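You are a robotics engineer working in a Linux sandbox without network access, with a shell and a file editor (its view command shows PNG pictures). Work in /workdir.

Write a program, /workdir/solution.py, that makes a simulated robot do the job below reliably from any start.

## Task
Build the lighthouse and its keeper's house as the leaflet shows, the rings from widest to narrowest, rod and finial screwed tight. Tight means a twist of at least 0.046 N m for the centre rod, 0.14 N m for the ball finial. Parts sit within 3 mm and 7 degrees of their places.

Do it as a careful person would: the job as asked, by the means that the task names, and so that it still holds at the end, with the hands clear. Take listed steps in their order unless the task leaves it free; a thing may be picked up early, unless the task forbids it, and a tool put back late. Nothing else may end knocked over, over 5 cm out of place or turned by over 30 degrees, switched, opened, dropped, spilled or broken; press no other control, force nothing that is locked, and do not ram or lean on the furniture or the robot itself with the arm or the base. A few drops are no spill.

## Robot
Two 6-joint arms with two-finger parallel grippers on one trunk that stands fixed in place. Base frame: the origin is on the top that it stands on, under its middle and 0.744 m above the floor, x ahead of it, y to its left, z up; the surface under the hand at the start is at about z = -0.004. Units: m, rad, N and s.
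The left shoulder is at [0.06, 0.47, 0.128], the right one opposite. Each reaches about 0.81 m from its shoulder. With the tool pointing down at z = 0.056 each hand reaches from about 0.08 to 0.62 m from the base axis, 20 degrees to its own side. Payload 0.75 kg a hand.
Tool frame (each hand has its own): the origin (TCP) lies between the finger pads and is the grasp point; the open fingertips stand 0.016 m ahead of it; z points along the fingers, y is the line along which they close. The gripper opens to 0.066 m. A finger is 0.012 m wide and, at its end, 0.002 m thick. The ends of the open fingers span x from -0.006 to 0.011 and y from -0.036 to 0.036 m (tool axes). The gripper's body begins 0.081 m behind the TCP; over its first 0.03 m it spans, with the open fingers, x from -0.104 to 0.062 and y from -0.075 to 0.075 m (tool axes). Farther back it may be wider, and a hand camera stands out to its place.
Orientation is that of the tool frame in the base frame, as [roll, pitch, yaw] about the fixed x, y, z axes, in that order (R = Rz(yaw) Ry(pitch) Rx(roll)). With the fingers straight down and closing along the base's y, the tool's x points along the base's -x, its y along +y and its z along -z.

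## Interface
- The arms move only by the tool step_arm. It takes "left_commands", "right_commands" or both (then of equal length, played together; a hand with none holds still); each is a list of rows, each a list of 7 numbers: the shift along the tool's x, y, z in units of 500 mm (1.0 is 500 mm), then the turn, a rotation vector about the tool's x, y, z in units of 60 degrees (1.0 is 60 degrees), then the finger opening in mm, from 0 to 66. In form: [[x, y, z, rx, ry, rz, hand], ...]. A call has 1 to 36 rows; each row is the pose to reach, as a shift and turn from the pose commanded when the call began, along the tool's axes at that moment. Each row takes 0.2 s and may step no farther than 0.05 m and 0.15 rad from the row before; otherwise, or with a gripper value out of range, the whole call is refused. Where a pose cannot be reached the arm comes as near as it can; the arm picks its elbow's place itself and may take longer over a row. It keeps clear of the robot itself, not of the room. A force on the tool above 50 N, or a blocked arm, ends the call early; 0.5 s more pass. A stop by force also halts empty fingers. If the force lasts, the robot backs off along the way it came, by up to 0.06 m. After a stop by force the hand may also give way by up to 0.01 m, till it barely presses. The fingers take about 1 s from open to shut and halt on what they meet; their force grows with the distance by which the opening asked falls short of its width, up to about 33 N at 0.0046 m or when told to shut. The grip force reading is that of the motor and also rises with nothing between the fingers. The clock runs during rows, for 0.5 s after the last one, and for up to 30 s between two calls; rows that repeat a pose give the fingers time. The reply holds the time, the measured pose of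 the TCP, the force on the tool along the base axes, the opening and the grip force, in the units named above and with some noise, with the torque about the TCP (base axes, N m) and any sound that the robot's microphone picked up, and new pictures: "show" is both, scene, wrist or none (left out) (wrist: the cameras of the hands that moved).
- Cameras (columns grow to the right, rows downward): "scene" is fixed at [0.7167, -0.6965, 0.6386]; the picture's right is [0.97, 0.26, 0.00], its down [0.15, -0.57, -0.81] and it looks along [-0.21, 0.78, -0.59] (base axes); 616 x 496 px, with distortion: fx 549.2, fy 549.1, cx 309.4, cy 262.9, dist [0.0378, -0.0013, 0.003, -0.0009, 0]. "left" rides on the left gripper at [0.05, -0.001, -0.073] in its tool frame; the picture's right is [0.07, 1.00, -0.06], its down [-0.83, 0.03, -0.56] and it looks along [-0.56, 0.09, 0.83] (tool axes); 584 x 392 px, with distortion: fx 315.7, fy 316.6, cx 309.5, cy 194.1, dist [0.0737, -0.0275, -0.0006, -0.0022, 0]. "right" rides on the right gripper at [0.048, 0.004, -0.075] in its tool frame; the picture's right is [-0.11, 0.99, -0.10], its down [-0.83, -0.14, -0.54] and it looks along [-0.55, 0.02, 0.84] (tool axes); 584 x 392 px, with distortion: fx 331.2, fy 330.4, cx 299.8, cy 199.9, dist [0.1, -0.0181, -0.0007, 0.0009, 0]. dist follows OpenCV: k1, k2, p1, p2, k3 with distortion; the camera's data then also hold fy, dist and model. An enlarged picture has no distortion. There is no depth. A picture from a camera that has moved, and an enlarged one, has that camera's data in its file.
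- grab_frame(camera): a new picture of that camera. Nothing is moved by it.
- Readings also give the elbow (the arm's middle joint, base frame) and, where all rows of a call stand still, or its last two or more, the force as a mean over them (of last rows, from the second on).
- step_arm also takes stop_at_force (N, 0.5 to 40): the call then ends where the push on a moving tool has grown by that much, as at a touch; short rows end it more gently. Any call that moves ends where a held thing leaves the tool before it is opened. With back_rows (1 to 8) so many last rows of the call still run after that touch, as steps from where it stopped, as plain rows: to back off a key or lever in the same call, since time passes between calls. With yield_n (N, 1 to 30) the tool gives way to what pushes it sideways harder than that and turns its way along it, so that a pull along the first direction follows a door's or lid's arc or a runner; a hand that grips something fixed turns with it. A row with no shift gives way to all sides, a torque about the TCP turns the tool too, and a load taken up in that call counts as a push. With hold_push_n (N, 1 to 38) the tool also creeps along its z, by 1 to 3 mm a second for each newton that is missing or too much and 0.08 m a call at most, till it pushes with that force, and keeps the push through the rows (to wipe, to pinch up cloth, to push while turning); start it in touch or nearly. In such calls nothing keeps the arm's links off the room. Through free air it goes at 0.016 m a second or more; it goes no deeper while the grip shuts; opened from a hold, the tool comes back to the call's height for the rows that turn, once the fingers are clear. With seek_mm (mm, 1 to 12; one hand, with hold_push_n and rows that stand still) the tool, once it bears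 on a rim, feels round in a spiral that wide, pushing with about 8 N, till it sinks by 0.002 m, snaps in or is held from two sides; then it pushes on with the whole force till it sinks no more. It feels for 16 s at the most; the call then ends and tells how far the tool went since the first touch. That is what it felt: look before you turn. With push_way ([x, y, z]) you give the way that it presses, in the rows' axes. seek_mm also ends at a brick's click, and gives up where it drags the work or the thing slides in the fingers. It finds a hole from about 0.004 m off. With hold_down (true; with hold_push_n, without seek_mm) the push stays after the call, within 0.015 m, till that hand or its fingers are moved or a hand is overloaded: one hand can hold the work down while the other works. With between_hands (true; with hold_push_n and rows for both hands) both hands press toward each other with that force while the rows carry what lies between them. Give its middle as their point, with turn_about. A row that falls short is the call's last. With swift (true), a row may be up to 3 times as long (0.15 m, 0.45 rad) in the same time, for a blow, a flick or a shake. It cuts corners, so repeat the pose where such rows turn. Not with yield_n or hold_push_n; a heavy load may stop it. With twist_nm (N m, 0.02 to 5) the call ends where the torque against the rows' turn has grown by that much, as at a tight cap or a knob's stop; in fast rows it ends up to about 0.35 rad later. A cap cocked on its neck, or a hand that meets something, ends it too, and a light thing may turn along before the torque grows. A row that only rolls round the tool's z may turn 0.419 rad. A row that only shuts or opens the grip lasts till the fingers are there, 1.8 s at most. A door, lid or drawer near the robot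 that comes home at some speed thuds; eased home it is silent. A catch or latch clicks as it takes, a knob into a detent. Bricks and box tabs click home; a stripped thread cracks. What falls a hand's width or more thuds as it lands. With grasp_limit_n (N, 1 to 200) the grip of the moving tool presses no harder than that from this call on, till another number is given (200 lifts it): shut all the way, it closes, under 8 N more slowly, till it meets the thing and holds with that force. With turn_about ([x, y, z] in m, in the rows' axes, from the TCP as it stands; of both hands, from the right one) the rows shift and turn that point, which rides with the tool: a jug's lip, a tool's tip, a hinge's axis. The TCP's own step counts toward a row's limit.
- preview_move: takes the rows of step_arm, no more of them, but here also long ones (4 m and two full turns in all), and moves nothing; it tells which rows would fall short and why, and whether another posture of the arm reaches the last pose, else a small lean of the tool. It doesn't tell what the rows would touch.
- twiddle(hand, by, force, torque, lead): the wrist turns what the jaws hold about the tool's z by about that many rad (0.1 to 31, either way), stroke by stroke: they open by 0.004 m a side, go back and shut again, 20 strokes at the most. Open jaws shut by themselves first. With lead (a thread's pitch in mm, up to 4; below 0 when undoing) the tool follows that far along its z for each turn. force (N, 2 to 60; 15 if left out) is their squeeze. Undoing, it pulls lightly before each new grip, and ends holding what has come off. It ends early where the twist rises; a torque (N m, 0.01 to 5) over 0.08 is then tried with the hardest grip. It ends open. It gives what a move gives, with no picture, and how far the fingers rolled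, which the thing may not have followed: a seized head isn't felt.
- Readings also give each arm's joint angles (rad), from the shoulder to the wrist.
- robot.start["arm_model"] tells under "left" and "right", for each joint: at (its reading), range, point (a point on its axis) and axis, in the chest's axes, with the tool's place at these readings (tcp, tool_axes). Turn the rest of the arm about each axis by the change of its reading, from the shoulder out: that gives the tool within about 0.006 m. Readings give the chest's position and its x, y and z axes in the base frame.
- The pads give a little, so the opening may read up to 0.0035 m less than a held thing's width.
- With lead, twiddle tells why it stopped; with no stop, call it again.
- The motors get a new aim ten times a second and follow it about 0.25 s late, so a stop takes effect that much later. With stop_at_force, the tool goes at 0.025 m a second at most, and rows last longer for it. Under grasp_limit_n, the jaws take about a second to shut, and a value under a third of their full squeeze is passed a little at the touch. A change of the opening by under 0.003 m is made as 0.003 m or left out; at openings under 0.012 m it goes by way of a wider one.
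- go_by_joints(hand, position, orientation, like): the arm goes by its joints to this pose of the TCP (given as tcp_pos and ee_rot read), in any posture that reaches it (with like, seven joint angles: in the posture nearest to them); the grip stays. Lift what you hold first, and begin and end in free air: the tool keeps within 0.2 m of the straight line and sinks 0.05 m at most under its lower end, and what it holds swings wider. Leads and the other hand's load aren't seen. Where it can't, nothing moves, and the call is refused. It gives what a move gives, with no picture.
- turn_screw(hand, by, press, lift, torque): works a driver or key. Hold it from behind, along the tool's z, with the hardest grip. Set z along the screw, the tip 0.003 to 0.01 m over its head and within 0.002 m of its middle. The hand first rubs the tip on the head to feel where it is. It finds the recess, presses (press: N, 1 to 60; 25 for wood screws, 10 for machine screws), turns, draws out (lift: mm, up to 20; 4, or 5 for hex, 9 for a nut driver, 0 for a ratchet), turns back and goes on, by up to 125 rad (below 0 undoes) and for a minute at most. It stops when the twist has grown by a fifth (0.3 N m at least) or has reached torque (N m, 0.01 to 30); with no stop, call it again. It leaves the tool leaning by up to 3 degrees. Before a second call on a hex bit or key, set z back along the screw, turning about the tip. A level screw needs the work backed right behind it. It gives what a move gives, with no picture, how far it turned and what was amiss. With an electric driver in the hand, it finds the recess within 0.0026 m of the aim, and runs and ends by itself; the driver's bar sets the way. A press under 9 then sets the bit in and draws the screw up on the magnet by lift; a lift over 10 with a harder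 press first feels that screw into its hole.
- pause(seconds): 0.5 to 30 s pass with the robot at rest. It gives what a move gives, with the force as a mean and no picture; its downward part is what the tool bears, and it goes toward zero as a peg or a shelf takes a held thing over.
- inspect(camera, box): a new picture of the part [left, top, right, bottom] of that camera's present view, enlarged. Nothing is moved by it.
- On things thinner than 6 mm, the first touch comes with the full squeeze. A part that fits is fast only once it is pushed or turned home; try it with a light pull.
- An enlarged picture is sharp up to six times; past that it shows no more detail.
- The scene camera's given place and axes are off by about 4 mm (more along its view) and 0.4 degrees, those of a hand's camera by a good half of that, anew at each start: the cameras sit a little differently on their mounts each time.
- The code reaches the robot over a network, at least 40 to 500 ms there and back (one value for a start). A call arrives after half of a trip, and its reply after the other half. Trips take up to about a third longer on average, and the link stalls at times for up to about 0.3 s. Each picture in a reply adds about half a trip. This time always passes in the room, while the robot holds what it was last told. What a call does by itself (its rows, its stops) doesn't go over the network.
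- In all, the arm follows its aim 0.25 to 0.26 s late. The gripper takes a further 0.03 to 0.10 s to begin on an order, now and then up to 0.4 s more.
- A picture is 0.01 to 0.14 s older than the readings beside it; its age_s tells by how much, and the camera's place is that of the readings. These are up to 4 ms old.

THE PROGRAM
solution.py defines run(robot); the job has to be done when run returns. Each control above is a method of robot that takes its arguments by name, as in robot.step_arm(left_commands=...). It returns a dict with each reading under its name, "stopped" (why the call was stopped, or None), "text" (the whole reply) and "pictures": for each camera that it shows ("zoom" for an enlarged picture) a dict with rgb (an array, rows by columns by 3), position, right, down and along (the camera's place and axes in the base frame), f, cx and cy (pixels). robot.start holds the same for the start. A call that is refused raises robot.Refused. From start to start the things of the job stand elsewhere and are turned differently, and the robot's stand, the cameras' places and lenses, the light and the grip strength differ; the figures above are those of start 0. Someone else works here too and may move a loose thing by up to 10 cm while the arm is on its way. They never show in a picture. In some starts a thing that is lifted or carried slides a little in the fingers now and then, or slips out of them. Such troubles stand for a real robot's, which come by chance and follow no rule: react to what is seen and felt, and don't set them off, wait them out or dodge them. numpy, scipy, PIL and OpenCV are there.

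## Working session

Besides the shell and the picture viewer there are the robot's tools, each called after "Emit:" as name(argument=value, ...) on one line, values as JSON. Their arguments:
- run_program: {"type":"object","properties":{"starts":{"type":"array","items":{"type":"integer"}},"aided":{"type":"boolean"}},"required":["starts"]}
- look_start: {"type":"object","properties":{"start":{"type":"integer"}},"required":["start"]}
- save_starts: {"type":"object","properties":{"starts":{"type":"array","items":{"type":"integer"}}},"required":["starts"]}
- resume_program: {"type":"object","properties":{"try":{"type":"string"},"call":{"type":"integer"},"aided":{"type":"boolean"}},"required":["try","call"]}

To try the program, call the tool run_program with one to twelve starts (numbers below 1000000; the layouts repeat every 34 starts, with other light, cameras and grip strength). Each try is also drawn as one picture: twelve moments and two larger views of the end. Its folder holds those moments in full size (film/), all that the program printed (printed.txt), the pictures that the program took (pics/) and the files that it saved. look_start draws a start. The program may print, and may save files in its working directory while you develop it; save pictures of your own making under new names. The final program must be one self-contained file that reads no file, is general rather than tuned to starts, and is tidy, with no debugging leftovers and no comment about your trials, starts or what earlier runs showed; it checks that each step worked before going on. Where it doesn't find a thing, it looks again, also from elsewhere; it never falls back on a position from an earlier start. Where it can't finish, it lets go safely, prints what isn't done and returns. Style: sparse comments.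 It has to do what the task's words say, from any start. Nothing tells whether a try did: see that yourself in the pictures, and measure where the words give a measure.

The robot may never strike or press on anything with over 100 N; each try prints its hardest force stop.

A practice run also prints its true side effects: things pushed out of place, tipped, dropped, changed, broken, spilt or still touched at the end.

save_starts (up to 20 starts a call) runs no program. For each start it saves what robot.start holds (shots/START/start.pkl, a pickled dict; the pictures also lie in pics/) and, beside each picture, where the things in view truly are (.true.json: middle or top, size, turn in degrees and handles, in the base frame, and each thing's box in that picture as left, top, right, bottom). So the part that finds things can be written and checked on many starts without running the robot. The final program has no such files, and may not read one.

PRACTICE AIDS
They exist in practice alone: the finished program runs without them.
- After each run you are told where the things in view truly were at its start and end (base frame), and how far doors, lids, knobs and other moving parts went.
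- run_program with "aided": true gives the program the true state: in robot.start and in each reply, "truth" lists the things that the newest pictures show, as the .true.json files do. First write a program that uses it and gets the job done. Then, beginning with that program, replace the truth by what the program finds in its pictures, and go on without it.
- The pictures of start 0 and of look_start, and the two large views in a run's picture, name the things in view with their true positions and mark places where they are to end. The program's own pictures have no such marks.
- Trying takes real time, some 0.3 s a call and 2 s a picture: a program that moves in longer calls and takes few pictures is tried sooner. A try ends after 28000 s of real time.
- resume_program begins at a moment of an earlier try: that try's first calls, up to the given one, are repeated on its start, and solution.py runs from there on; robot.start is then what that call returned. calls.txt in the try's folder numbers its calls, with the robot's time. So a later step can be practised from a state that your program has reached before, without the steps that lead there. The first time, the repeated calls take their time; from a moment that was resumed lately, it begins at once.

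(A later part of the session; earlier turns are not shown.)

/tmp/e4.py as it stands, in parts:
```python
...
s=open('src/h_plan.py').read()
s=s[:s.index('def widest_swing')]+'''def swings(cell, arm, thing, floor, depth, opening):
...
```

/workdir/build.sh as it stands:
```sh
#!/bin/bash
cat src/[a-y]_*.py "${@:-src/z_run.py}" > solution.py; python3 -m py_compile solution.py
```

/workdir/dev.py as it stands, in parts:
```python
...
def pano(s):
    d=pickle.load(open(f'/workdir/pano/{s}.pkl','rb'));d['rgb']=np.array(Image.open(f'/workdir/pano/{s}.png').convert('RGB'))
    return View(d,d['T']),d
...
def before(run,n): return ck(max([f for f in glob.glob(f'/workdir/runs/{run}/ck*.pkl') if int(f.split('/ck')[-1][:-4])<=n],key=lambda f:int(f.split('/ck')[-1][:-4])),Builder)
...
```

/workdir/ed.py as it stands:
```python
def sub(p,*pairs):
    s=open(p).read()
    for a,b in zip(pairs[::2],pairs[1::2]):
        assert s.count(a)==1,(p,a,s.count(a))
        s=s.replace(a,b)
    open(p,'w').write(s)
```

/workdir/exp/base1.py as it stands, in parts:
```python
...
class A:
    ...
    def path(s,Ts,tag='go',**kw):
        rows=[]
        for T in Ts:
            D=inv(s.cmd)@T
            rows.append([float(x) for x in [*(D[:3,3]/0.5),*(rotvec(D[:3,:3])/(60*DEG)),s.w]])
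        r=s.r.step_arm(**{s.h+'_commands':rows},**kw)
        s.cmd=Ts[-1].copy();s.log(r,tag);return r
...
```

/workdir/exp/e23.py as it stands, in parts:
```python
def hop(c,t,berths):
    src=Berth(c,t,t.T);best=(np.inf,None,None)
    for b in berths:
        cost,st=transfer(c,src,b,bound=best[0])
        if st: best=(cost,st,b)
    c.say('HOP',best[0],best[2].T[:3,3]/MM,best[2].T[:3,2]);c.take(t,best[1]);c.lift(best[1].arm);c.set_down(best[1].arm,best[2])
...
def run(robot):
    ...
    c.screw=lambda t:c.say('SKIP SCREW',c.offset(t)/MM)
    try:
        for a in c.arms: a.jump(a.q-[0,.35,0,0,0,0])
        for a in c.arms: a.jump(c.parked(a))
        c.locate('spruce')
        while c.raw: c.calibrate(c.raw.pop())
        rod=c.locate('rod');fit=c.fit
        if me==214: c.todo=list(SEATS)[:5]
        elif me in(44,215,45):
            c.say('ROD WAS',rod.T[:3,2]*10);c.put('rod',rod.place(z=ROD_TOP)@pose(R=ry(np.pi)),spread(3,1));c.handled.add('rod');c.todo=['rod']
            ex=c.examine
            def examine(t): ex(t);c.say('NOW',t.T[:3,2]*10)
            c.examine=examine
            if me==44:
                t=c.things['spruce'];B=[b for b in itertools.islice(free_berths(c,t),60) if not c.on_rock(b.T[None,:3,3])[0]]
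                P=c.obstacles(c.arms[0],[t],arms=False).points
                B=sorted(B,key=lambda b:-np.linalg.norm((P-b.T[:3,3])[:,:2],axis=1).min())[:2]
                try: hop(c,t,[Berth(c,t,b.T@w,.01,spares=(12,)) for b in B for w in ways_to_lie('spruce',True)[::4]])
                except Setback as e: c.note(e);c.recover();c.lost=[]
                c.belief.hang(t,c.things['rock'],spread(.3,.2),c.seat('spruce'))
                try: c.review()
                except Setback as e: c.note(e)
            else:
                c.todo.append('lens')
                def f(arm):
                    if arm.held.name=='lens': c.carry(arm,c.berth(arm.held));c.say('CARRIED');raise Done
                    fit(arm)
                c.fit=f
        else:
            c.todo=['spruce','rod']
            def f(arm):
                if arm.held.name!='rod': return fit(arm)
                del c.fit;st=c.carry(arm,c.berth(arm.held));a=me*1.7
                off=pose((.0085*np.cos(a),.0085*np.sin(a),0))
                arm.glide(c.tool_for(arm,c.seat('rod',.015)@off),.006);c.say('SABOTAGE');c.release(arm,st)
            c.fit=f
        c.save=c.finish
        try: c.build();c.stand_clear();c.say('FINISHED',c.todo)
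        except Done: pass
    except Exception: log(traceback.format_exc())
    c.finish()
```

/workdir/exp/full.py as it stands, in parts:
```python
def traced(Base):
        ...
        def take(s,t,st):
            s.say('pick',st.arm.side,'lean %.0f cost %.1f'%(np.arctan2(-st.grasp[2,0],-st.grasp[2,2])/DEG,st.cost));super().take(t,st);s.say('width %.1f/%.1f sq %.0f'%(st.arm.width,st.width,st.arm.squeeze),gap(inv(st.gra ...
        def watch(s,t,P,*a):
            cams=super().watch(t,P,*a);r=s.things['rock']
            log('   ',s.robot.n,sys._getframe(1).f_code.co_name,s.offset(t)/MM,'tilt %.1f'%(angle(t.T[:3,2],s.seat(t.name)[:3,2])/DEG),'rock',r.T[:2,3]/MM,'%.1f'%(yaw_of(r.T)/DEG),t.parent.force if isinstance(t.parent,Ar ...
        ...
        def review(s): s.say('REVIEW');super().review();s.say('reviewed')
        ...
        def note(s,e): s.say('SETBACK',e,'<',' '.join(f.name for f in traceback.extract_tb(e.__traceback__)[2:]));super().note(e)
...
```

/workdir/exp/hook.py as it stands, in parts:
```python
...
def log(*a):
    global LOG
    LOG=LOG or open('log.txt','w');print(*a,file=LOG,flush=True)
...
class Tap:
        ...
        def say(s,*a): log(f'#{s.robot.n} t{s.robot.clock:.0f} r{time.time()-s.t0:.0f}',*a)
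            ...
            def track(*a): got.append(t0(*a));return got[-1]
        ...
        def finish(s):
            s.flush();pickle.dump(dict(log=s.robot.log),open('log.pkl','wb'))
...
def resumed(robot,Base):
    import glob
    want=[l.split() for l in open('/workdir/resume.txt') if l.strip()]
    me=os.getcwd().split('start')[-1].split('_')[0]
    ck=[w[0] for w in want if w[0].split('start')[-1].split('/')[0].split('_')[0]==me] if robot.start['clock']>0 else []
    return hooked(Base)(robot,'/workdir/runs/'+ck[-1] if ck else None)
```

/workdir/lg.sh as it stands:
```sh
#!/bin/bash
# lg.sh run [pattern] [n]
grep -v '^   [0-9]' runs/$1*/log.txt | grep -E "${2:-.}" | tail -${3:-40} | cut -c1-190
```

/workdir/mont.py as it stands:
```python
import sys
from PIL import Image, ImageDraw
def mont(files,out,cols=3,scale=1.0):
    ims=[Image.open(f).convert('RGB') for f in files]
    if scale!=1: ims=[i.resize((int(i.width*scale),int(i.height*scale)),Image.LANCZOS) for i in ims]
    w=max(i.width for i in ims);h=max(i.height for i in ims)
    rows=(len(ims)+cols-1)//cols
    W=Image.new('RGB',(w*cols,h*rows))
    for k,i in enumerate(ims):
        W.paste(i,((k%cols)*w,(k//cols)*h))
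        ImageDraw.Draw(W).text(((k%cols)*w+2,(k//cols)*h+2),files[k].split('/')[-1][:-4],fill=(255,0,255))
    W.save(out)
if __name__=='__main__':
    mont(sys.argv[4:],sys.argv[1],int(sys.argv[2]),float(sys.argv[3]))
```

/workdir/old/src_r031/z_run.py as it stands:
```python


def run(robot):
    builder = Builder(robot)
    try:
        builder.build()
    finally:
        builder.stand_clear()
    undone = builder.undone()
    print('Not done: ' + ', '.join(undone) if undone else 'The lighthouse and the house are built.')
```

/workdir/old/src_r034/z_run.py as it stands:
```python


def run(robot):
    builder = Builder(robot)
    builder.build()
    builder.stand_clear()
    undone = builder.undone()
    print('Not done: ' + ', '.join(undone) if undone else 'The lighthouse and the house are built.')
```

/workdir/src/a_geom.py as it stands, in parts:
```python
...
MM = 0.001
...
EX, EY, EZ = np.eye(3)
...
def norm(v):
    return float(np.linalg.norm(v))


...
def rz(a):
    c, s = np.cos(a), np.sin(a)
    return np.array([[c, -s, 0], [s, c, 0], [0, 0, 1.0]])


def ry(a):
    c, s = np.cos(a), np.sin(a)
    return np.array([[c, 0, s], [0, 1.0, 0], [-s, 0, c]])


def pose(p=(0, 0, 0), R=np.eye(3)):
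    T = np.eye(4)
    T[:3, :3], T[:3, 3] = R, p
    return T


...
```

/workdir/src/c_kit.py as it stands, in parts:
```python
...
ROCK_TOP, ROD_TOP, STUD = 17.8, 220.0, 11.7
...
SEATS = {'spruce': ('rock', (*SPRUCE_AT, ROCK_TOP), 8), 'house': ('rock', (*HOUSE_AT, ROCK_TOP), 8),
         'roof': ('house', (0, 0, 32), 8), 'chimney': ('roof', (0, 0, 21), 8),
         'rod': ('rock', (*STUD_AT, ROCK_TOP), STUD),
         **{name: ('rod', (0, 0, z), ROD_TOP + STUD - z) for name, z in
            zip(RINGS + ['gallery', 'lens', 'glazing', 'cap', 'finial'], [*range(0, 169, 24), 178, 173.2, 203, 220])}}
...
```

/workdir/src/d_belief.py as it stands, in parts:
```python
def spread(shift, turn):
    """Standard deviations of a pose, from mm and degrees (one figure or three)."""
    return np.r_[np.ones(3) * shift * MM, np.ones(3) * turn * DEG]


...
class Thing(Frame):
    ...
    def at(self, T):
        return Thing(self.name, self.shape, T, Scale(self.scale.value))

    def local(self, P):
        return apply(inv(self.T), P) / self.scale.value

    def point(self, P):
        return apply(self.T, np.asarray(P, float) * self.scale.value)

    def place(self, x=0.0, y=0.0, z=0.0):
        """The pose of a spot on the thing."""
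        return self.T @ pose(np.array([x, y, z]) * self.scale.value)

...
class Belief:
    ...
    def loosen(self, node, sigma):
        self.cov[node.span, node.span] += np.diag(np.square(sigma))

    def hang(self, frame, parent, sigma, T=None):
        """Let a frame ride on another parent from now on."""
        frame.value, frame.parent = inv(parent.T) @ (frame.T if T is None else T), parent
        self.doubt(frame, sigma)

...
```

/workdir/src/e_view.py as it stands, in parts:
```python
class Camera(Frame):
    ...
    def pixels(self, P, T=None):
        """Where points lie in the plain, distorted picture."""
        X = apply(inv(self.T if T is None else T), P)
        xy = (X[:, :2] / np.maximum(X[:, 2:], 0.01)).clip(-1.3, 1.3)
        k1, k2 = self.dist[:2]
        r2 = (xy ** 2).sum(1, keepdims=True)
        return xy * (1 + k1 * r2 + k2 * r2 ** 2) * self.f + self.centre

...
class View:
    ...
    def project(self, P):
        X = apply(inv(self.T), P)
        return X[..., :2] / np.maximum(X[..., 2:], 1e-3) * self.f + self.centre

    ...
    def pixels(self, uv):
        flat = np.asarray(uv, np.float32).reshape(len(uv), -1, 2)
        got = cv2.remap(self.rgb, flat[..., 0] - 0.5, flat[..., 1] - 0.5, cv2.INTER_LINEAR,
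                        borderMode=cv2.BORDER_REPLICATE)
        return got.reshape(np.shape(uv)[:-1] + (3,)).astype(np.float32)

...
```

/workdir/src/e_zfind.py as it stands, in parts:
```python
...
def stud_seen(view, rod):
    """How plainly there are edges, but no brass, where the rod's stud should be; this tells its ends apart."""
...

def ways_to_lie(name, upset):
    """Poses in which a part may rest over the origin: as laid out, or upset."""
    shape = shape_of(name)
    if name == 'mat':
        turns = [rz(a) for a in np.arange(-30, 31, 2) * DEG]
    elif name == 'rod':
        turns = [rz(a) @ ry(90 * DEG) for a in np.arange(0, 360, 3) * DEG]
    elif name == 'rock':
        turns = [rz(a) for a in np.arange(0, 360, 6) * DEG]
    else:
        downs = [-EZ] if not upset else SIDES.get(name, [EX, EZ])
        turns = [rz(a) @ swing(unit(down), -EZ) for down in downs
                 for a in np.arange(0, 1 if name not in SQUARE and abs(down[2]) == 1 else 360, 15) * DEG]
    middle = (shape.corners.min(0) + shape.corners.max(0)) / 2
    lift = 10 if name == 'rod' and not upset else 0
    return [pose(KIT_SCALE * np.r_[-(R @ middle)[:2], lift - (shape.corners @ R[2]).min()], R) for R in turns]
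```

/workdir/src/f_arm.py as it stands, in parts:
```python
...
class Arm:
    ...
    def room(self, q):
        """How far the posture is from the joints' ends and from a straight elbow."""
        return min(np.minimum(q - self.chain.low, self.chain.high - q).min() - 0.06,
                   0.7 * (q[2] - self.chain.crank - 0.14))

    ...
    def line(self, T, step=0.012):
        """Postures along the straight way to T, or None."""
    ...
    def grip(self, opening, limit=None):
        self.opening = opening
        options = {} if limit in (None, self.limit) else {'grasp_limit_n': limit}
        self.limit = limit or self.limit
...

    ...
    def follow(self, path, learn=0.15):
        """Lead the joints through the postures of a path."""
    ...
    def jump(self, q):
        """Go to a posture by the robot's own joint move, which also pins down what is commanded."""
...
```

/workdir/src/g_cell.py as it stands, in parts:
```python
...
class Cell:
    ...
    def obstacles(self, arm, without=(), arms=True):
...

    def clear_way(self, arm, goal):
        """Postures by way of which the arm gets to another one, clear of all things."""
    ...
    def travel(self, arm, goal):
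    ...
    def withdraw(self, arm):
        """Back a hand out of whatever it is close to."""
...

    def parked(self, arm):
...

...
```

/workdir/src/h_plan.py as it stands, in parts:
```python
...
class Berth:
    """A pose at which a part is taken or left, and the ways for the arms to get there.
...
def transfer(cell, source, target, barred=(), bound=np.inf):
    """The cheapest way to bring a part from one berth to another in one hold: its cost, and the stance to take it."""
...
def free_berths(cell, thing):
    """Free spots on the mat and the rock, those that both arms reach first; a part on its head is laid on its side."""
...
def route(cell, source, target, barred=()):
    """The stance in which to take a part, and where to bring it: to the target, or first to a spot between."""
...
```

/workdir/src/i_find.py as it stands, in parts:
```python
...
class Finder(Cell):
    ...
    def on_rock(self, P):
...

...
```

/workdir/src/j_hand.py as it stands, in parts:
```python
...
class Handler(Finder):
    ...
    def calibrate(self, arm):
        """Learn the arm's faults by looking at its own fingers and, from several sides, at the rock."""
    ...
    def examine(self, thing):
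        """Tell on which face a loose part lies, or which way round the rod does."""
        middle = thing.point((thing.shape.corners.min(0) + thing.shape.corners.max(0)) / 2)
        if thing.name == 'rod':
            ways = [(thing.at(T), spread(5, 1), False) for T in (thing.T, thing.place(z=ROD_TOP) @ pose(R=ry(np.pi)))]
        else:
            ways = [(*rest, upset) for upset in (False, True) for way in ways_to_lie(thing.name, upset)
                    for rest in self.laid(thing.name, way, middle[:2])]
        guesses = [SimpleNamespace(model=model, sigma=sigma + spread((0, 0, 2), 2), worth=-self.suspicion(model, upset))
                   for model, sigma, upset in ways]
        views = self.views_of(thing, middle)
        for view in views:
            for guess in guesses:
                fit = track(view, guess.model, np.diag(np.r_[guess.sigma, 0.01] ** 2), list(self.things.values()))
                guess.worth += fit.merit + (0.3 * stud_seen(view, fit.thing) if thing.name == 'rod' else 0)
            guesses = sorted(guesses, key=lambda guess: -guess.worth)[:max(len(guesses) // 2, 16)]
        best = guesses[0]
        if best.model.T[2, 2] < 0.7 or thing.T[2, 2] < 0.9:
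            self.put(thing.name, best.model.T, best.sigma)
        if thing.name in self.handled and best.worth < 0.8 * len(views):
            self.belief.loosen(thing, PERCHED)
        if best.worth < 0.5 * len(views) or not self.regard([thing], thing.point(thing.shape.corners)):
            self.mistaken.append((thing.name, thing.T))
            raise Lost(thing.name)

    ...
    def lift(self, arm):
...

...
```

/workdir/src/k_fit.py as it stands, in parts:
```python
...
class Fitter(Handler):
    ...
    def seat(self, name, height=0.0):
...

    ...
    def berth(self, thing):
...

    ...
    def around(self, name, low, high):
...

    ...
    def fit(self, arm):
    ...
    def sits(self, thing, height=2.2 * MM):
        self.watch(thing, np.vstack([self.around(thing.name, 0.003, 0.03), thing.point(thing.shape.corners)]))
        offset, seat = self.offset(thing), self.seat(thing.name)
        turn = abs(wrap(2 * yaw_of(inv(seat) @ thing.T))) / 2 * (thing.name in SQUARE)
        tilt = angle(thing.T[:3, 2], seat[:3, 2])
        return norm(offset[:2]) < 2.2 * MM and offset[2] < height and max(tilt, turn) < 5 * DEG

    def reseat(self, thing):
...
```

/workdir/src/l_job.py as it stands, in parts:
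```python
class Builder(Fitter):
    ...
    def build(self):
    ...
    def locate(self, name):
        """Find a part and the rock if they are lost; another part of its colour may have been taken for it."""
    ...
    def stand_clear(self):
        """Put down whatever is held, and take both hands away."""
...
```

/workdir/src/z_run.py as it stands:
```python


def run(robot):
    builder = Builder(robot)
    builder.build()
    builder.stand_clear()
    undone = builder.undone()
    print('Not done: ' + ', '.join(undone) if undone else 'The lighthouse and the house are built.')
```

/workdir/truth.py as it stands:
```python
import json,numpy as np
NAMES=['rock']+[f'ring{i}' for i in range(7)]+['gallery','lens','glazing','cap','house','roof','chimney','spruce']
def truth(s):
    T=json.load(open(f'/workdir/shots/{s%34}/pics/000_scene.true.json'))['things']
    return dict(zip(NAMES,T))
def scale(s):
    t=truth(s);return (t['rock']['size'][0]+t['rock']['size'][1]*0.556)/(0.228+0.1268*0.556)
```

```bash
cd /workdir && sed -n '/#175/,/#275/p' runs/035_start50/log.txt | grep 'watch_held' | cut -c1-110 | head -14; python3 - <<'EOF'
import glob,re
from mont import mont
F=[f for f in sorted(glob.glob('runs/035_start50/L*.jpg')) if int(f[-9:-5]) in list(range(149,159))+[171,174,176,177,191,192]+list(range(296,306))]
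print([f[-9:-4] for f in F]);mont(F,'v/s.png',4,.6)
EOF
```

```text
    180 watch_held [ 3.2  2.5 11.5] tilt 1.4 rock [465.1 -44.7] 75.3 [-14.9  11.4   1.3] rs
    183 watch_held [ 2.3  1.  10.8] tilt 0.6 rock [465.1 -44.9] 75.3 [19.1 -9.7 -2. ] rs
    186 watch_held [ 2.1 -0.  16.6] tilt 0.4 rock [465.2 -44.8] 75.3 [19.7 -9.5 -1.9] rs
    189 watch_held [ 3.9 -2.9 13.5] tilt 1.0 rock [465.2 -44.9] 75.3 [ 19.6 -10.    0.5] rs
    192 watch_held [ 4.  -2.8 13.4] tilt 0.9 rock [465.2 -44.9] 75.3 [15.6 -5.3 -2.8] rs
    195 watch_held [ 3.4 -3.4 13.3] tilt 1.1 rock [465.3 -45. ] 75.4 [-0.4  2.5  8.6] rs
    199 watch_held [ 0.7 -1.7 11.2] tilt 1.1 rock [465.3 -45. ] 75.5 [ 3.7 -1.4  5.6] rs
    202 watch_held [ 1.7  0.3 13.6] tilt 0.2 rock [465.2 -45. ] 75.5 [-15.7   9.8  -2.9] rs
    205 watch_held [ 2.1  0.1 12.9] tilt 0.2 rock [465.2 -45. ] 75.5 [ 20.4 -10.4  -1.1] rs
    208 watch_held [ 1.1  0.8 12.2] tilt 0.5 rock [465.2 -45.4] 75.7 [19.7 -9.6 -1.3] rs
    211 watch_held [ 0.2  2.3 12.7] tilt 0.9 rock [465.2 -45.4] 75.7 [19.3 -9.9 -2.5] rs
    214 watch_held [ 3.3  0.7 11.9] tilt 2.2 rock [465.2 -45.5] 75.7 [ 4.7 -2.9  8.6] rs
    218 watch_held [ 2.1  0.9 13.2] tilt 1.2 rock [465.2 -45.5] 75.8 [ 17.5 -11.1  -1.2] rs
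    221 watch_held [ 1.1  1.  12.1] tilt 0.9 rock [465.3 -45.5] 75.7 [17.  -9.8 -1.7] rs
['0149s', '0151r', '0153r', '0156l', '0157s', '0158l', '0171l', '0174l', '0176s', '0177r', '0191s', '0192r', '0296s', '0298r', '0300r', '0303l', '0304s', '0305l']
```

View /workdir/v/s.png

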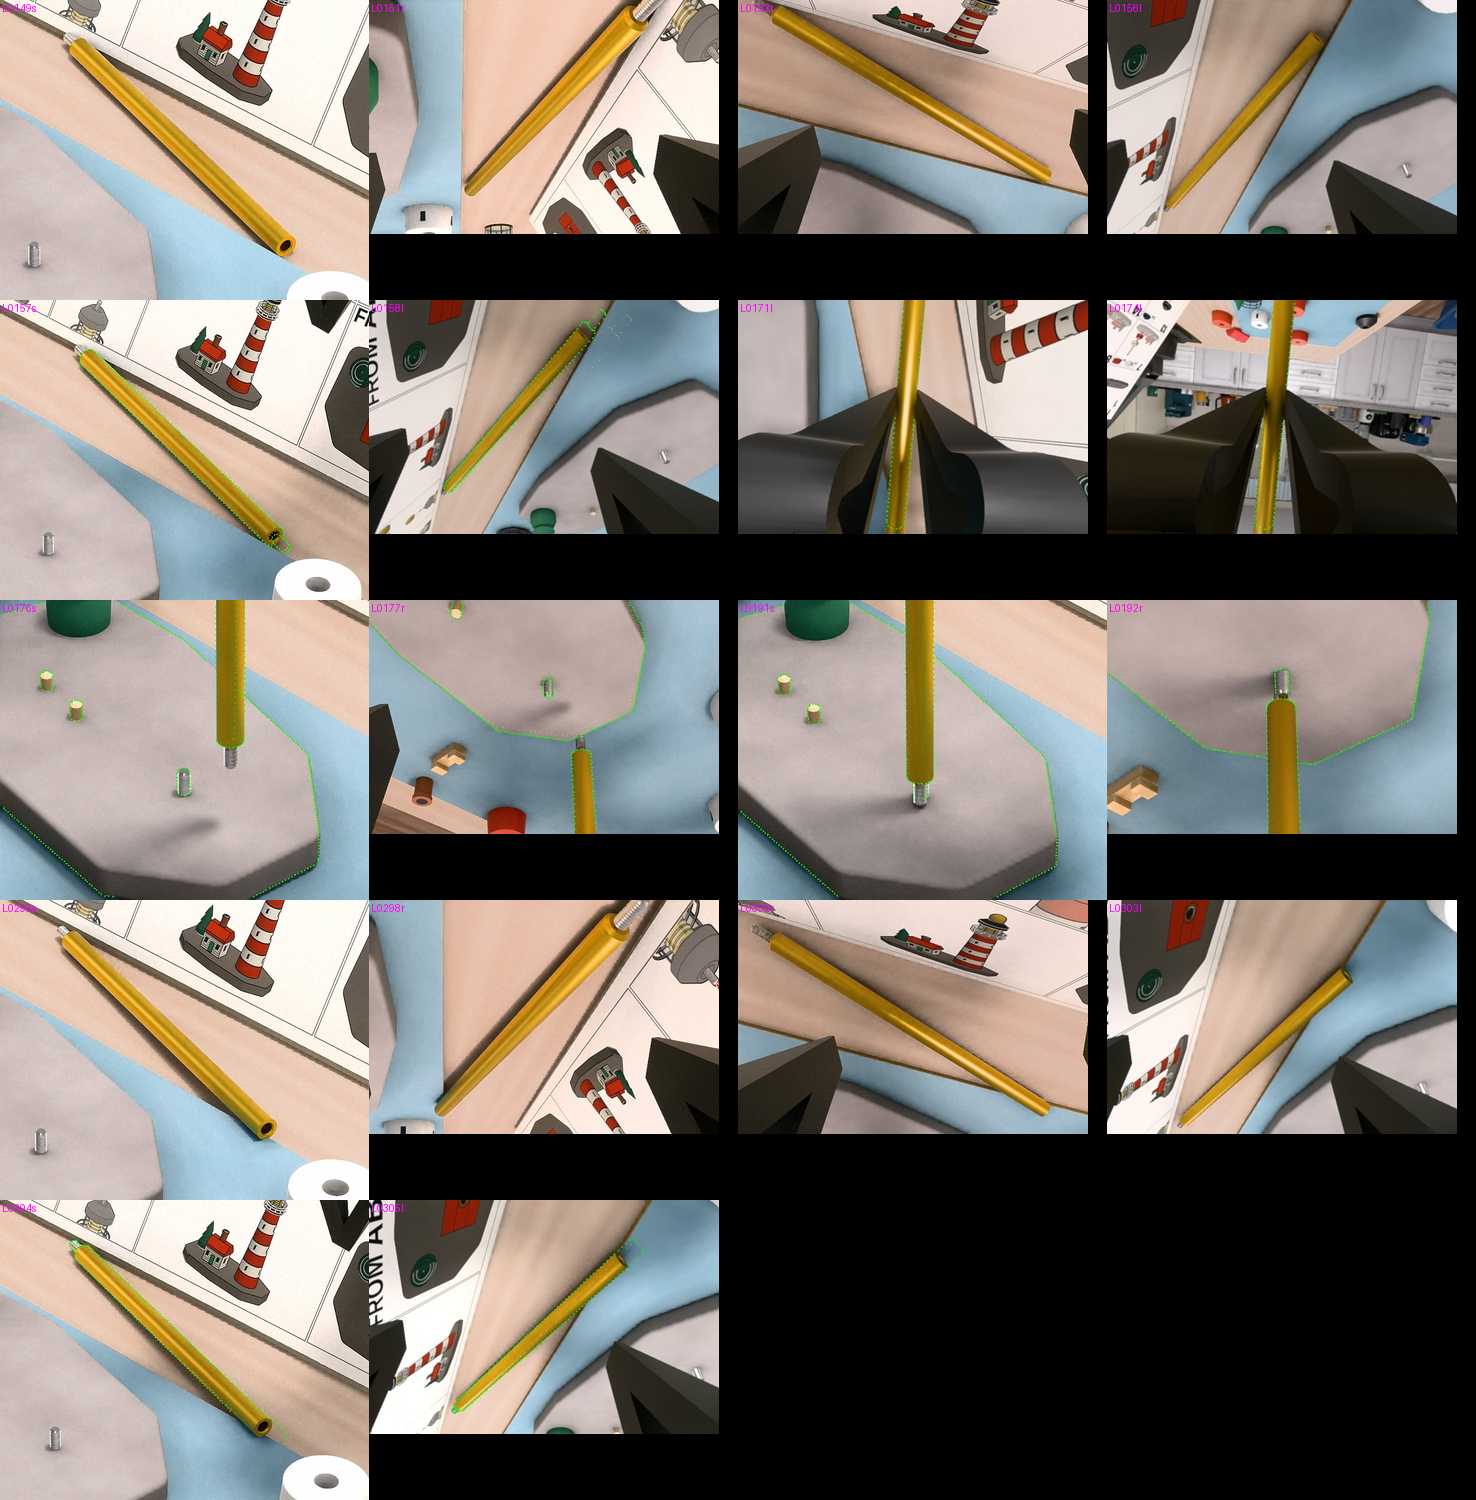

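```bash
cd /workdir && python3 - <<'EOF'
import glob,re
from mont import mont
F=[f for f in sorted(glob.glob('runs/035_start214/L*.jpg')) if int(f[-9:-5]) in [278,282,286,290,292,296,300,303]]
print([f[-9:-4] for f in F]);mont(F,'v/s.png',4,.55)
EOF
ls runs/035_start214/film; sed -n '/#104/,/#154/p' runs/035_start214/log.txt | grep 'watch_held\|press' | cut -c1-110
```

```text
['0278r', '0282r', '0286r', '0290r', '0292s', '0296r', '0300r', '0303s']
00_0s.png
01_34s.png
02_55s.png
03_79s.png
04_99s.png
05_125s.png
06_153s.png
07_200s.png
08_241s.png
09_319s.png
10_377s.png
11_479s.png
    110 watch_held [-0.1  3.8 10.4] tilt 0.2 rock [465.5 -44.6] 118.8 [-13.8  13.6   2.4] lrs
    114 watch_held [ 0.3 -1.2 10.7] tilt 0.2 rock [465.4 -44.5] 118.8 [-13.8  13.8   0.9] lrs
    118 watch_held [-0.4  0.1 10.6] tilt 0.3 rock [465.5 -44.5] 118.8 [-3.6  4.9  0.6] lrs
    122 watch_held [-0.   0.3  2.4] tilt 0.1 rock [465.5 -44.6] 118.8 [ 3.5 -3.   4.8] lrs
    127 press_home [-0.6 -0.2 -0.4] tilt 0.1 rock [465.4 -44.6] 118.9 [ 10.5 -12.    7.7] lrs
    131 press_home [-0.  -0.1 -0.4] tilt 0.1 rock [465.3 -44.3] 118.9 [ 5.7 -7.4  5.6] lrs
```

View /workdir/v/s.png

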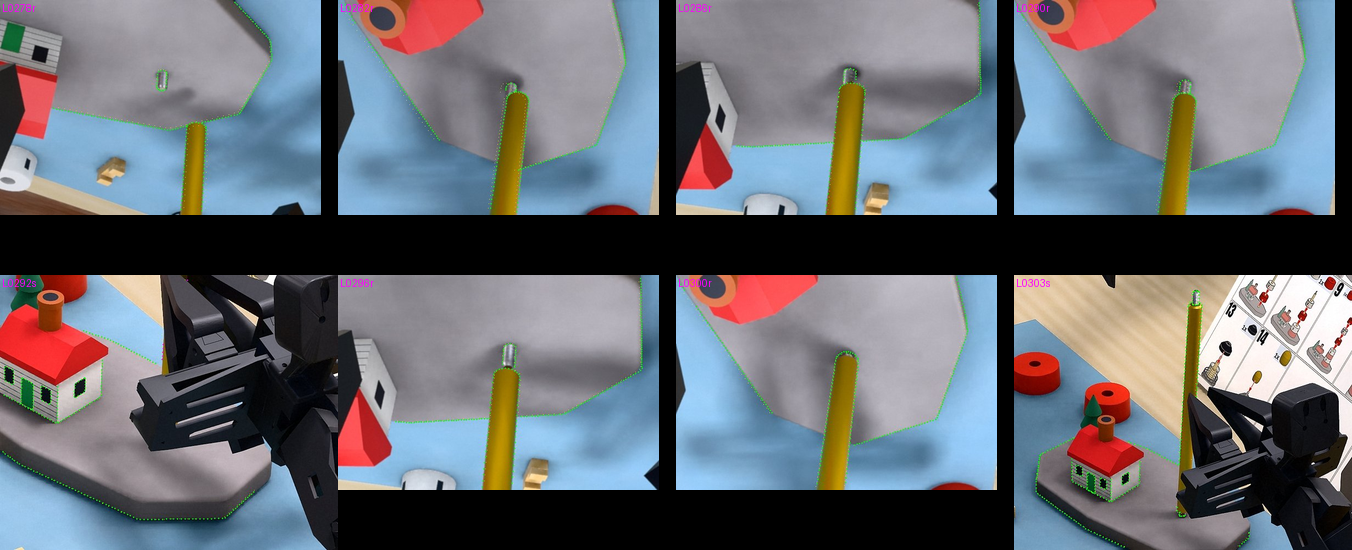

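```bash
cd /workdir && grep -n "bore_seen" src/*.py; cat > /tmp/e3.py <<'EOF'
import ed
ed.sub('src/e_zfind.py',
"""def ways_to_lie(""",
"""def bore_seen(view, rod):
    \"\"\"Whether the rod's foot faces the camera and shows a dark hole.\"\"\"
    bore, brass = view.pixels(view.project(rod.point(np.add.outer([0, 20], np.arange(-2, 3))[..., None] * EZ))).max(2)
    return rod.local(view.T[:3, 3])[2] < 0 and bore.min() < 0.45 * brass.mean()


def ways_to_lie(""")
ed.sub('src/j_hand.py',
"""                guess.worth += fit.merit + (0.3 * stud_seen(view, fit.thing) if thing.name == 'rod' else 0)
""",
"""                guess.worth += fit.merit
                if thing.name == 'rod':
                    guess.worth += 0.3 * stud_seen(view, fit.thing) + 0.4 * bore_seen(view, fit.thing)
""")
ed.sub('src/k_fit.py',
"""        self.watch(thing, np.vstack([self.around(thing.name, 0.003, 0.03), thing.point(thing.shape.corners)]))
""",
"""        try:
            self.watch(thing, np.vstack([self.around(thing.name, 0.003, 0.03), thing.point(thing.shape.corners)]))
        except Lost:
            self.belief.loosen(thing, spread((5, 5, 3), 2))
            raise
""")
ed.sub('exp/e23.py',
"""[:2]
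                try: hop(c,t,[Berth(c,t,b.T@w,.01,spares=(12,)) for b in B for w in ways_to_lie('spruce',True)[::4]])
""","""[:4]
                try: hop(c,t,B);hop(c,t,[Berth(c,t,b.T@w,.01,spares=(12,)) for b in B for w in ways_to_lie('spruce',True)[::3]])
""",
"elif me in(44,215,45):","elif me in(44,52):","if me==44:","if me in(44,52):",
"        c.save=c.finish\n",
"""        c.save=c.finish
        def spy(f):
            def g(v,r):
                x=f(v,r)
                if sys._getframe(1).f_code.co_name=='examine': log('CUE',f.__name__,r.T[:3,2]*10,'%.2f'%x)
                return x
            return g
        globals().update(stud_seen=spy(stud_seen),bore_seen=spy(bore_seen))
""")
EOF
grep -q bore_seen src/e_zfind.py || ./py /tmp/e3.py; ./build.sh && python3 lint.py; cat > t24.py <<'EOF'
from dev import *
c=before('031_start160',40);v,d=pano(160);v.T=c.scene.T;r=c.things['rod']
for T in (r.T,r.place(z=ROD_TOP)@pose(R=ry(np.pi))):
    f=track(v,r.at(T),np.diag(np.r_[spread(5,2),.01]**2),[]);print(f.merit,stud_seen(v,f.thing),bore_seen(v,f.thing),0.4*bore_seen(v,f.thing))
EOF
./py t24.py; ./build.sh exp/hook.py exp/full.py exp/e23.py
```

```text
attr? min 666
attr? max 666
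unused: []
long: []
0.986943162322488 0.9750446160634358 True 0.4
0.8999322208703838 0.07815428467389816 False 0.0
```

Emit:
run_program(starts=[44,52,47,50,51,53], aided=true)

```text
start 44: the program ran to its end; ended at 63 s after 32 calls; force stops 0; side effects: none; picture: runs/036_start44/film.png
truly, at the start (base frame, m): rock base middle [0.47, -0.039, 0.017], turned 118.0 degrees; tower ring middle [0.499, -0.296, 0.014], turned -100.0 degrees; tower ring middle [0.47, 0.3, 0.014], turned 117.0 degrees; tower ring middle [0.443, -0.212, 0.014], turned 65.0 degrees; tower ring middle [0.675, -0.23, 0.014], turned 75.0 degrees; tower ring middle [0.353, 0.128, 0.014], turned 45.0 degrees; tower ring middle [0.632, 0.023, 0.014], turned 168.0 degrees; tower ring middle [0.329, 0.211, 0.014], turned -26.0 degrees; gallery middle [0.578, -0.286, 0.012], turned -79.0 degrees; beacon lens middle [0.476, 0.398, 0.013], turned -114.0 degrees; lamp glazing middle [0.589, 0.206, 0.017], turned -151.0 degrees; tower roof middle [0.664, -0.375, 0.012], turned -44.0 degrees; keeper house middle [0.315, 0.294, 0.022], turned 28.0 degrees; house roof middle [0.414, -0.332, 0.015], turned 167.0 degrees; chimney middle [0.415, 0.25, 0.013], turned 45.0 degrees; toy spruce middle [0.524, -0.412, 0.032], turned -153.0 degrees
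truly, at the end (base frame, m): rock base middle [0.47, -0.039, 0.017], turned 118.0 degrees; tower ring middle [0.499, -0.296, 0.014], turned -100.0 degrees; tower ring middle [0.47, 0.3, 0.014], turned 117.0 degrees; tower ring middle [0.443, -0.212, 0.014], turned 65.0 degrees; tower ring middle [0.675, -0.23, 0.014], turned 75.0 degrees; tower ring middle [0.353, 0.128, 0.014], turned 45.0 degrees; tower ring middle [0.632, 0.023, 0.014], turned 168.0 degrees; tower ring middle [0.329, 0.211, 0.014], turned -26.0 degrees; gallery middle [0.578, -0.286, 0.012], turned -79.0 degrees; beacon lens middle [0.476, 0.398, 0.013], turned -114.0 degrees; lamp glazing middle [0.589, 0.206, 0.017], turned -151.0 degrees; tower roof middle [0.664, -0.375, 0.012], turned -44.0 degrees; keeper house middle [0.315, 0.294, 0.022], turned 28.0 degrees; house roof middle [0.414, -0.332, 0.015], turned 167.0 degrees; chimney middle [0.415, 0.25, 0.013], turned 45.0 degrees; toy spruce middle [0.524, -0.412, 0.032], turned -153.0 degrees

start 52: the program ran to its end; ended at 111 s after 53 calls; force stops 0; side effects: none; picture: runs/036_start52/film.png
truly, at the start (base frame, m): rock base middle [0.419, 0.037, 0.018], turned 88.0 degrees; tower ring middle [0.43, -0.345, 0.016], turned 70.0 degrees; tower ring middle [0.395, 0.29, 0.016], turned 3.0 degrees; tower ring middle [0.36, -0.27, 0.01], turned 56.0 degrees; tower ring middle [0.537, -0.139, 0.016], turned -14.0 degrees; tower ring middle [0.305, 0.218, 0.016], turned 54.0 degrees; tower ring middle [0.607, -0.207, 0.016], turned 0.0 degrees; tower ring middle [0.326, 0.413, 0.016], turned -124.0 degrees; gallery middle [0.406, -0.158, 0.013], turned -18.0 degrees; beacon lens middle [0.452,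 0.382, 0.014], turned 73.0 degrees; lamp glazing middle [0.229, 0.262, 0.013], turned -142.0 degrees; tower roof middle [0.55, -0.367, 0.013], turned 69.0 degrees; keeper house middle [0.282, 0.318, 0.023], turned -156.0 degrees; house roof middle [0.623, 0.026, 0.018], turned 73.0 degrees; chimney middle [0.529, 0.331, 0.014], turned -26.0 degrees; toy spruce middle [0.48, -0.276, 0.033], turned -51.0 degrees
truly, at the end (base frame, m): rock base middle [0.419, 0.037, 0.018], turned 88.0 degrees; tower ring middle [0.43, -0.345, 0.016], turned 70.0 degrees; tower ring middle [0.395, 0.29, 0.016], turned 3.0 degrees; tower ring middle [0.36, -0.27, 0.01], turned 56.0 degrees; tower ring middle [0.537, -0.139, 0.016], turned -14.0 degrees; tower ring middle [0.305, 0.218, 0.016], turned 54.0 degrees; tower ring middle [0.607, -0.207, 0.016], turned 0.0 degrees; tower ring middle [0.326, 0.413, 0.016], turned -124.0 degrees; gallery middle [0.406, -0.158, 0.013], turned -18.0 degrees; beacon lens middle [0.452, 0.382, 0.014], turned 73.0 degrees; lamp glazing middle [0.229, 0.262, 0.013], turned -142.0 degrees; tower roof middle [0.55, -0.367, 0.013], turned 69.0 degrees; keeper house middle [0.282, 0.318, 0.023], turned -156.0 degrees; house roof middle [0.623, 0.026, 0.018], turned 73.0 degrees; chimney middle [0.529, 0.331, 0.014], turned -26.0 degrees; toy spruce middle [0.524, -0.058, 0.033], turned -74.0 degrees

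start 47: the program ran to its end; ended at 316 s after 175 calls; force stops 0; side effects: none; picture: runs/036_start47/film.png
truly, at the start (base frame, m): rock base middle [0.404, 0.067, 0.018], turned 98.0 degrees; tower ring middle [0.368, 0.404, 0.015], turned -113.0 degrees; tower ring middle [0.256, 0.304, 0.009], turned -117.0 degrees; tower ring middle [0.49, -0.246, 0.015], turned -49.0 degrees; tower ring middle [0.347, -0.193, 0.015], turned 115.0 degrees; tower ring middle [0.576, 0.103, 0.015], turned -151.0 degrees; tower ring middle [0.563, -0.224, 0.015], turned 56.0 degrees; tower ring middle [0.494, 0.481, 0.012], turned -45.0 degrees; gallery middle [0.36, -0.126, 0.012], turned 68.0 degrees; beacon lens middle [0.478, 0.406, 0.013], turned 33.0 degrees; lamp glazing middle [0.353, 0.258, 0.018], turned 94.0 degrees; tower roof middle [0.602, 0.026, 0.012], turned 107.0 degrees; keeper house middle [0.27, 0.376, 0.02], turned -146.0 degrees; house roof middle [0.318, -0.315, 0.011], turned -85.0 degrees; chimney middle [0.582, 0.268, 0.013], turned -105.0 degrees; toy spruce middle [0.395, -0.338, 0.032], turned 0.0 degrees
truly, at the end (base frame, m): rock base middle [0.403, 0.067, 0.018], turned 98.0 degrees; tower ring middle [0.368, 0.404, 0.015], turned -113.0 degrees; tower ring middle [0.256, 0.304, 0.009], turned -117.0 degrees; tower ring middle [0.49, -0.246, 0.015], turned -49.0 degrees; tower ring middle [0.347, -0.193, 0.015], turned 115.0 degrees; tower ring middle [0.576, 0.103, 0.015], turned -151.0 degrees; tower ring middle [0.563, -0.224, 0.015], turned 56.0 degrees; tower ring middle [0.494, 0.481, 0.012], turned -45.0 degrees; gallery middle [0.36, -0.126, 0.012], turned 68.0 degrees; beacon lens middle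 [0.478, 0.406, 0.013], turned 33.0 degrees; lamp glazing middle [0.354, 0.258, 0.018], turned 94.0 degrees; tower roof middle [0.602, 0.026, 0.012], turned 107.0 degrees; keeper house middle [0.27, 0.376, 0.02], turned -146.0 degrees; house roof middle [0.318, -0.315, 0.011], turned -85.0 degrees; chimney middle [0.582, 0.268, 0.013], turned -105.0 degrees; toy spruce middle [0.388, -0.021, 0.049], turned -69.0 degrees
The spruce is in place, 0.4 mm off.
Setback: the rod was not home
Lost: lost sight of the rod
The rod is in place, 5.9 mm off.

start 50: the program ran to its end; ended at 272 s after 141 calls; force stops 0; side effects: none; picture: runs/036_start50/film.png
truly, at the start (base frame, m): rock base middle [0.465, -0.038, 0.014], turned 75.0 degrees; tower ring middle [0.516, -0.369, 0.011], turned 82.0 degrees; tower ring middle [0.481, 0.256, 0.011], turned -31.0 degrees; tower ring middle [0.325, -0.322, 0.006], turned 146.0 degrees; tower ring middle [0.411, 0.135, 0.011], turned -173.0 degrees; tower ring middle [0.492, -0.209, 0.011], turned -54.0 degrees; tower ring middle [0.421, -0.285, 0.011], turned 13.0 degrees; tower ring middle [0.644, 0.124, 0.011], turned -165.0 degrees; gallery middle [0.408, -0.202, 0.009], turned -29.0 degrees; beacon lens middle [0.561, 0.34, 0.01], turned -127.0 degrees; lamp glazing middle [0.338, 0.233, 0.009], turned 38.0 degrees; tower roof middle [0.643, -0.247, 0.009], turned 119.0 degrees; keeper house middle [0.395, 0.299, 0.019], turned 95.0 degrees; house roof middle [0.339, -0.42, 0.012], turned 130.0 degrees; chimney middle [0.645, 0.034, 0.01], turned 51.0 degrees; toy spruce middle [0.66, -0.342, 0.023], turned -26.0 degrees
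truly, at the end (base frame, m): rock base middle [0.466, -0.039, 0.014], turned 75.0 degrees; tower ring middle [0.516, -0.369, 0.011], turned 82.0 degrees; tower ring middle [0.481, 0.256, 0.011], turned -31.0 degrees; tower ring middle [0.325, -0.322, 0.006], turned 146.0 degrees; tower ring middle [0.411, 0.135, 0.011], turned -173.0 degrees; tower ring middle [0.492, -0.209, 0.011], turned -54.0 degrees; tower ring middle [0.421, -0.285, 0.011], turned 13.0 degrees; tower ring middle [0.644, 0.124, 0.011], turned -165.0 degrees; gallery middle [0.408, -0.202, 0.009], turned -29.0 degrees; beacon lens middle [0.561, 0.34, 0.01], turned -127.0 degrees; lamp glazing middle [0.338, 0.233, 0.009], turned 38.0 degrees; tower roof middle [0.643, -0.247, 0.009], turned 119.0 degrees; keeper house middle [0.395, 0.299, 0.019], turned 95.0 degrees; house roof middle [0.339, -0.42, 0.012], turned 130.0 degrees; chimney middle [0.645, 0.034, 0.01], turned 51.0 degrees; toy spruce middle [0.416, -0.114, 0.046], turned -59.0 degrees
The spruce is in place, 0.2 mm off.
Setback: the rod was not home
The rod is in place, 6.5 mm off.

start 51: the program ran to its end; ended at 340 s after 206 calls; force stops 0; side effects: none; picture: runs/036_start51/film.png
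truly, at the start (base frame, m): rock base middle [0.44, 0.05, 0.013], turned 92.0 degrees; tower ring middle [0.445, -0.282, 0.011], turned 130.0 degrees; tower ring middle [0.239, 0.369, 0.005], turned -165.0 degrees; tower ring middle [0.455, -0.209, 0.011], turned 15.0 degrees; tower ring middle [0.563, 0.392, 0.011], turned -130.0 degrees; tower ring middle [0.627, 0.001, 0.011], turned -145.0 degrees; tower ring middle [0.397, -0.355, 0.008], turned -44.0 degrees; tower ring middle [0.566, 0.25, 0.011], turned 93.0 degrees; gallery middle [0.343, -0.236, 0.002], turned 56.0 degrees; beacon lens middle [0.584, 0.175, 0.009], turned 95.0 degrees; lamp glazing middle [0.275, 0.289, 0.008], turned 166.0 degrees; tower roof middle [0.539, -0.101, 0.008], turned -70.0 degrees; keeper house middle [0.347, 0.243, 0.018], turned -151.0 degrees; house roof middle [0.525, -0.196, 0.013], turned 50.0 degrees; chimney middle [0.491, 0.377, 0.009], turned 126.0 degrees; toy spruce middle [0.649, -0.225, 0.027], turned -120.0 degrees
truly, at the end (base frame, m): rock base middle [0.44, 0.05, 0.013], turned 92.0 degrees; tower ring middle [0.445, -0.282, 0.011], turned 130.0 degrees; tower ring middle [0.239, 0.369, 0.005], turned -165.0 degrees; tower ring middle [0.455, -0.209, 0.011], turned 15.0 degrees; tower ring middle [0.563, 0.392, 0.011], turned -130.0 degrees; tower ring middle [0.627, 0.001, 0.011], turned -145.0 degrees; tower ring middle [0.397, -0.355, 0.008], turned -44.0 degrees; tower ring middle [0.566, 0.25, 0.011], turned 93.0 degrees; gallery middle [0.343, -0.236, 0.002], turned 56.0 degrees; beacon lens middle [0.584, 0.175, 0.009], turned 95.0 degrees; lamp glazing middle [0.275, 0.289, 0.008], turned 166.0 degrees; tower roof middle [0.539, -0.101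, 0.008], turned -70.0 degrees; keeper house middle [0.347, 0.243, 0.018], turned -151.0 degrees; house roof middle [0.525, -0.196, 0.013], turned 50.0 degrees; chimney middle [0.491, 0.377, 0.009], turned 126.0 degrees; toy spruce middle [0.415, -0.035, 0.044], turned -101.0 degrees
Lost: lost sight of the spruce
The spruce is in place, 1.2 mm off.
Setback: the rod was not home
The rod is in place, 4.9 mm off.

start 53: the program ran to its end; ended at 196 s after 104 calls; force stops 0; side effects: none; picture: runs/036_start53/film.png
truly, at the start (base frame, m): rock base middle [0.471, 0.061, 0.01], turned 98.0 degrees; tower ring middle [0.407, 0.221, 0.007], turned -17.0 degrees; tower ring middle [0.602, -0.253, 0.007], turned 18.0 degrees; tower ring middle [0.347, -0.187, 0.002], turned 134.0 degrees; tower ring middle [0.636, 0.295, 0.007], turned -46.0 degrees; tower ring middle [0.643, -0.192, 0.007], turned 67.0 degrees; tower ring middle [0.488, -0.308, 0.007], turned 119.0 degrees; tower ring middle [0.587, 0.218, 0.007], turned -96.0 degrees; gallery middle [0.41, -0.285, 0.005], turned 102.0 degrees; beacon lens middle [0.627, 0.368, 0.006], turned 130.0 degrees; lamp glazing middle [0.36, 0.341, 0.008], turned 74.0 degrees; tower roof middle [0.572, -0.344, 0.005], turned -47.0 degrees; keeper house middle [0.427, 0.31, 0.015], turned -108.0 degrees; house roof middle [0.384, -0.09, 0.01], turned -42.0 degrees; chimney middle [0.451, 0.369, 0.006], turned -132.0 degrees; toy spruce middle [0.663, -0.261, 0.025], turned 14.0 degrees
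truly, at the end (base frame, m): rock base middle [0.472, 0.062, 0.01], turned 99.0 degrees; tower ring middle [0.407, 0.221, 0.007], turned -17.0 degrees; tower ring middle [0.602, -0.253, 0.007], turned 18.0 degrees; tower ring middle [0.347, -0.187, 0.002], turned 134.0 degrees; tower ring middle [0.636, 0.295, 0.007], turned -46.0 degrees; tower ring middle [0.643, -0.192, 0.007], turned 67.0 degrees; tower ring middle [0.487, -0.308, 0.007], turned 119.0 degrees; tower ring middle [0.587, 0.218, 0.007], turned -96.0 degrees; gallery middle [0.41, -0.285, 0.005], turned 102.0 degrees; beacon lens middle [0.627, 0.368, 0.006], turned 130.0 degrees; lamp glazing middle [0.36, 0.341, 0.008], turned 74.0 degrees; tower roof middle [0.571, -0.344, 0.005], turned -47.0 degrees; keeper house middle [0.427, 0.31, 0.015], turned -108.0 degrees; house roof middle [0.384, -0.09, 0.01], turned -42.0 degrees; chimney middle [0.451, 0.369, 0.006], turned -132.0 degrees; toy spruce middle [0.458, -0.029, 0.042], turned 16.0 degrees
The spruce is in place, 0.4 mm off.
The rod is in place, 8.3 mm off.
```

```bash
cd /workdir && ./build.sh; tail -1 runs/036_start44/log.txt runs/036_start52/log.txt | cut -c1-160; for s in 47 50 51 53; do echo == $s; ./lg.sh 036_start$s 'pick|SETB|SABO|^!|exam|survey|sits|CUE' 60 | sed -n '/SABO/,$p' | awk '/CUE/{printf "%s%s ", substr($2,1,1), $NF; next}{print}'; done; cat > t25.py <<'EOF'
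from dev import *
c=before('031_start160',40);t=c.things['spruce']
B=[b for b in itertools.islice(free_berths(c,t),60) if not c.on_rock(b.T[None,:3,3])[0]]
P=c.obstacles(c.arms[0],[t],arms=False).points
B=sorted(B,key=lambda b:-np.linalg.norm((P-b.T[:3,3])[:,:2],axis=1).min())[:2]
print([b.T[:3,3] for b in B])
for w in ways_to_lie('spruce',True)[::6]:
    b=Berth(c,t,pose(t.T[:3,3])@w,.01,spares=(12,));print(w[:3,2],transfer(c,Berth(c,t,t.T),b)[0])
EOF
./py t25.py
```

```text
== 47
#88 t153 r197 SABOTAGE
    92 sits [ 0.  -0.  12.4] tilt 3.8 rock [406.2  65. ] 97.6  
#92 t156 r201 SETBACK the rod was not home < step
s0.00 b0.00 s0.00 b1.00 s0.00 b0.00 s0.93 b0.00 s0.90 b0.00 s0.00 b0.00 s0.00 b0.00 s0.00 b0.00 #105 t200 r233 SETBACK lost sight of the rod < step examine examine
#118 t213 r257 survey scene 1 missing []
s0.00 b0.00 s0.42 b0.00 s0.00 b0.00 s0.98 b0.00 s0.98 b0.00 s0.00 b0.00 s0.93 b0.00 s0.00 b0.00 #127 t242 r281 examined rod tilt 93 -> 93
#127 t242 r294 pick left lean -82 cost 0.8
    172 sits [ 0.1 -0.1  5.9] tilt 0.1 rock [405.9  64.1] 98.5  lrs
== 50
#91 t162 r191 SABOTAGE
    95 sits [-0.2 -0.1 10.3] tilt 2.7 rock [464.6 -45.4] 75.4  
#95 t166 r197 SETBACK the rod was not home < step
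s0.99 b0.00 s0.00 b0.00 s0.97 b0.00 s0.15 b0.00 s0.00 b0.00 s0.06 b0.00 s0.96 b0.00 s0.00 b0.00 #110 t210 r233 examined rod tilt 3 -> 0
#110 t210 r234 pick left lean 30 cost 0.5
    138 sits [0.1 0.2 6.5] tilt 0.4 rock [465.9 -43.7] 74.9  lrs
== 51
#132 t228 r263 SABOTAGE
    136 sits [ 0.  -0.2 12.2] tilt 1.6 rock [439.6  49.8] 91.4  
#136 t231 r269 SETBACK the rod was not home < step
s0.99 b0.00 s0.32 b0.00 s0.97 b0.00 s0.00 b0.00 s0.00 b0.00 s0.00 b0.00 s0.95 b0.00 s0.00 b0.00 #150 t269 r310 examined rod tilt 2 -> 1
#150 t269 r310 pick left lean 30 cost 0.4
    203 sits [0.4 0.1 4.9] tilt 0.6 rock [439.2  50. ] 91.4  lrs
== 53
#97 t182 r235 SABOTAGE
    101 sits [-0.1 -0.1  8.3] tilt 2.4 rock [472.2  65.9] 99.3  s
[array([0.41, 0.19, 0.  ]), array([0.41, 0.17, 0.  ])]
[ 0.96  0.   -0.27] inf
[ 0.    0.96 -0.27] inf
[-0.96  0.   -0.27] 8.218019851605334
[-0.   -0.96 -0.27] 5.708938624256225tail: option used in invalid context -- 1
```

```bash
cd /workdir && cat > exp/e24.py <<'EOF'
def run(robot):
    c=resumed(robot,traced(Builder));me=int(os.getcwd().split('start')[-1])
    try:
        for a in c.arms: a.jump(a.q-[0,.35,0,0,0,0])
        for a in c.arms: a.jump(c.parked(a))
        c.locate('spruce')
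        while c.raw: c.calibrate(c.raw.pop())
        if me in(44,52):
            t=c.things['spruce'];st=route(c,Berth(c,t,t.T),c.berth(t))[0];a=st.arm;c.take(t,st);c.lift(a)
            for R in (ry(-.9),ry(.9),rx(.7),rx(-.7),rz(1.2),rz(-1.2)):
                p=a.line(a.T@pose(R=R))
                if p and min(c.obstacles(a).room(a,q,50) for q in p)>.004: a.follow(p);break
            a.held=None;a.grip(60);c.withdraw(a);c.todo=['house']
            c.belief.hang(t,c.things['rock'],spread(.3,.2),c.seat('spruce'))
            try: c.review()
            except Setback as e: c.note(e)
        else:
            c.todo=list(SEATS)[:4];dropped=set();travel=c.travel
            def tr(arm,q):
                if arm.held and arm.held.name not in dropped:
                    dropped.add(arm.held.name);way=c.clear_way(arm,q);path=np.vstack([arm.q,*map(arm.between,way,way[1:])])
                    arm.follow(list(path[1:int(len(path)*.4)+2]));c.say('DROP',arm.held.name,arm.held.T[:3,3]/MM);arm.grip(min(arm.width+10,66));arm.grip(0.0)
                travel(arm,q)
            c.travel=tr
        c.save=c.finish
        c.build();c.stand_clear();c.say('FINISHED',c.todo)
    except Exception: log(traceback.format_exc())
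    c.finish()
EOF
./build.sh exp/hook.py exp/full.py exp/e24.py
```

```text
(no output)
```

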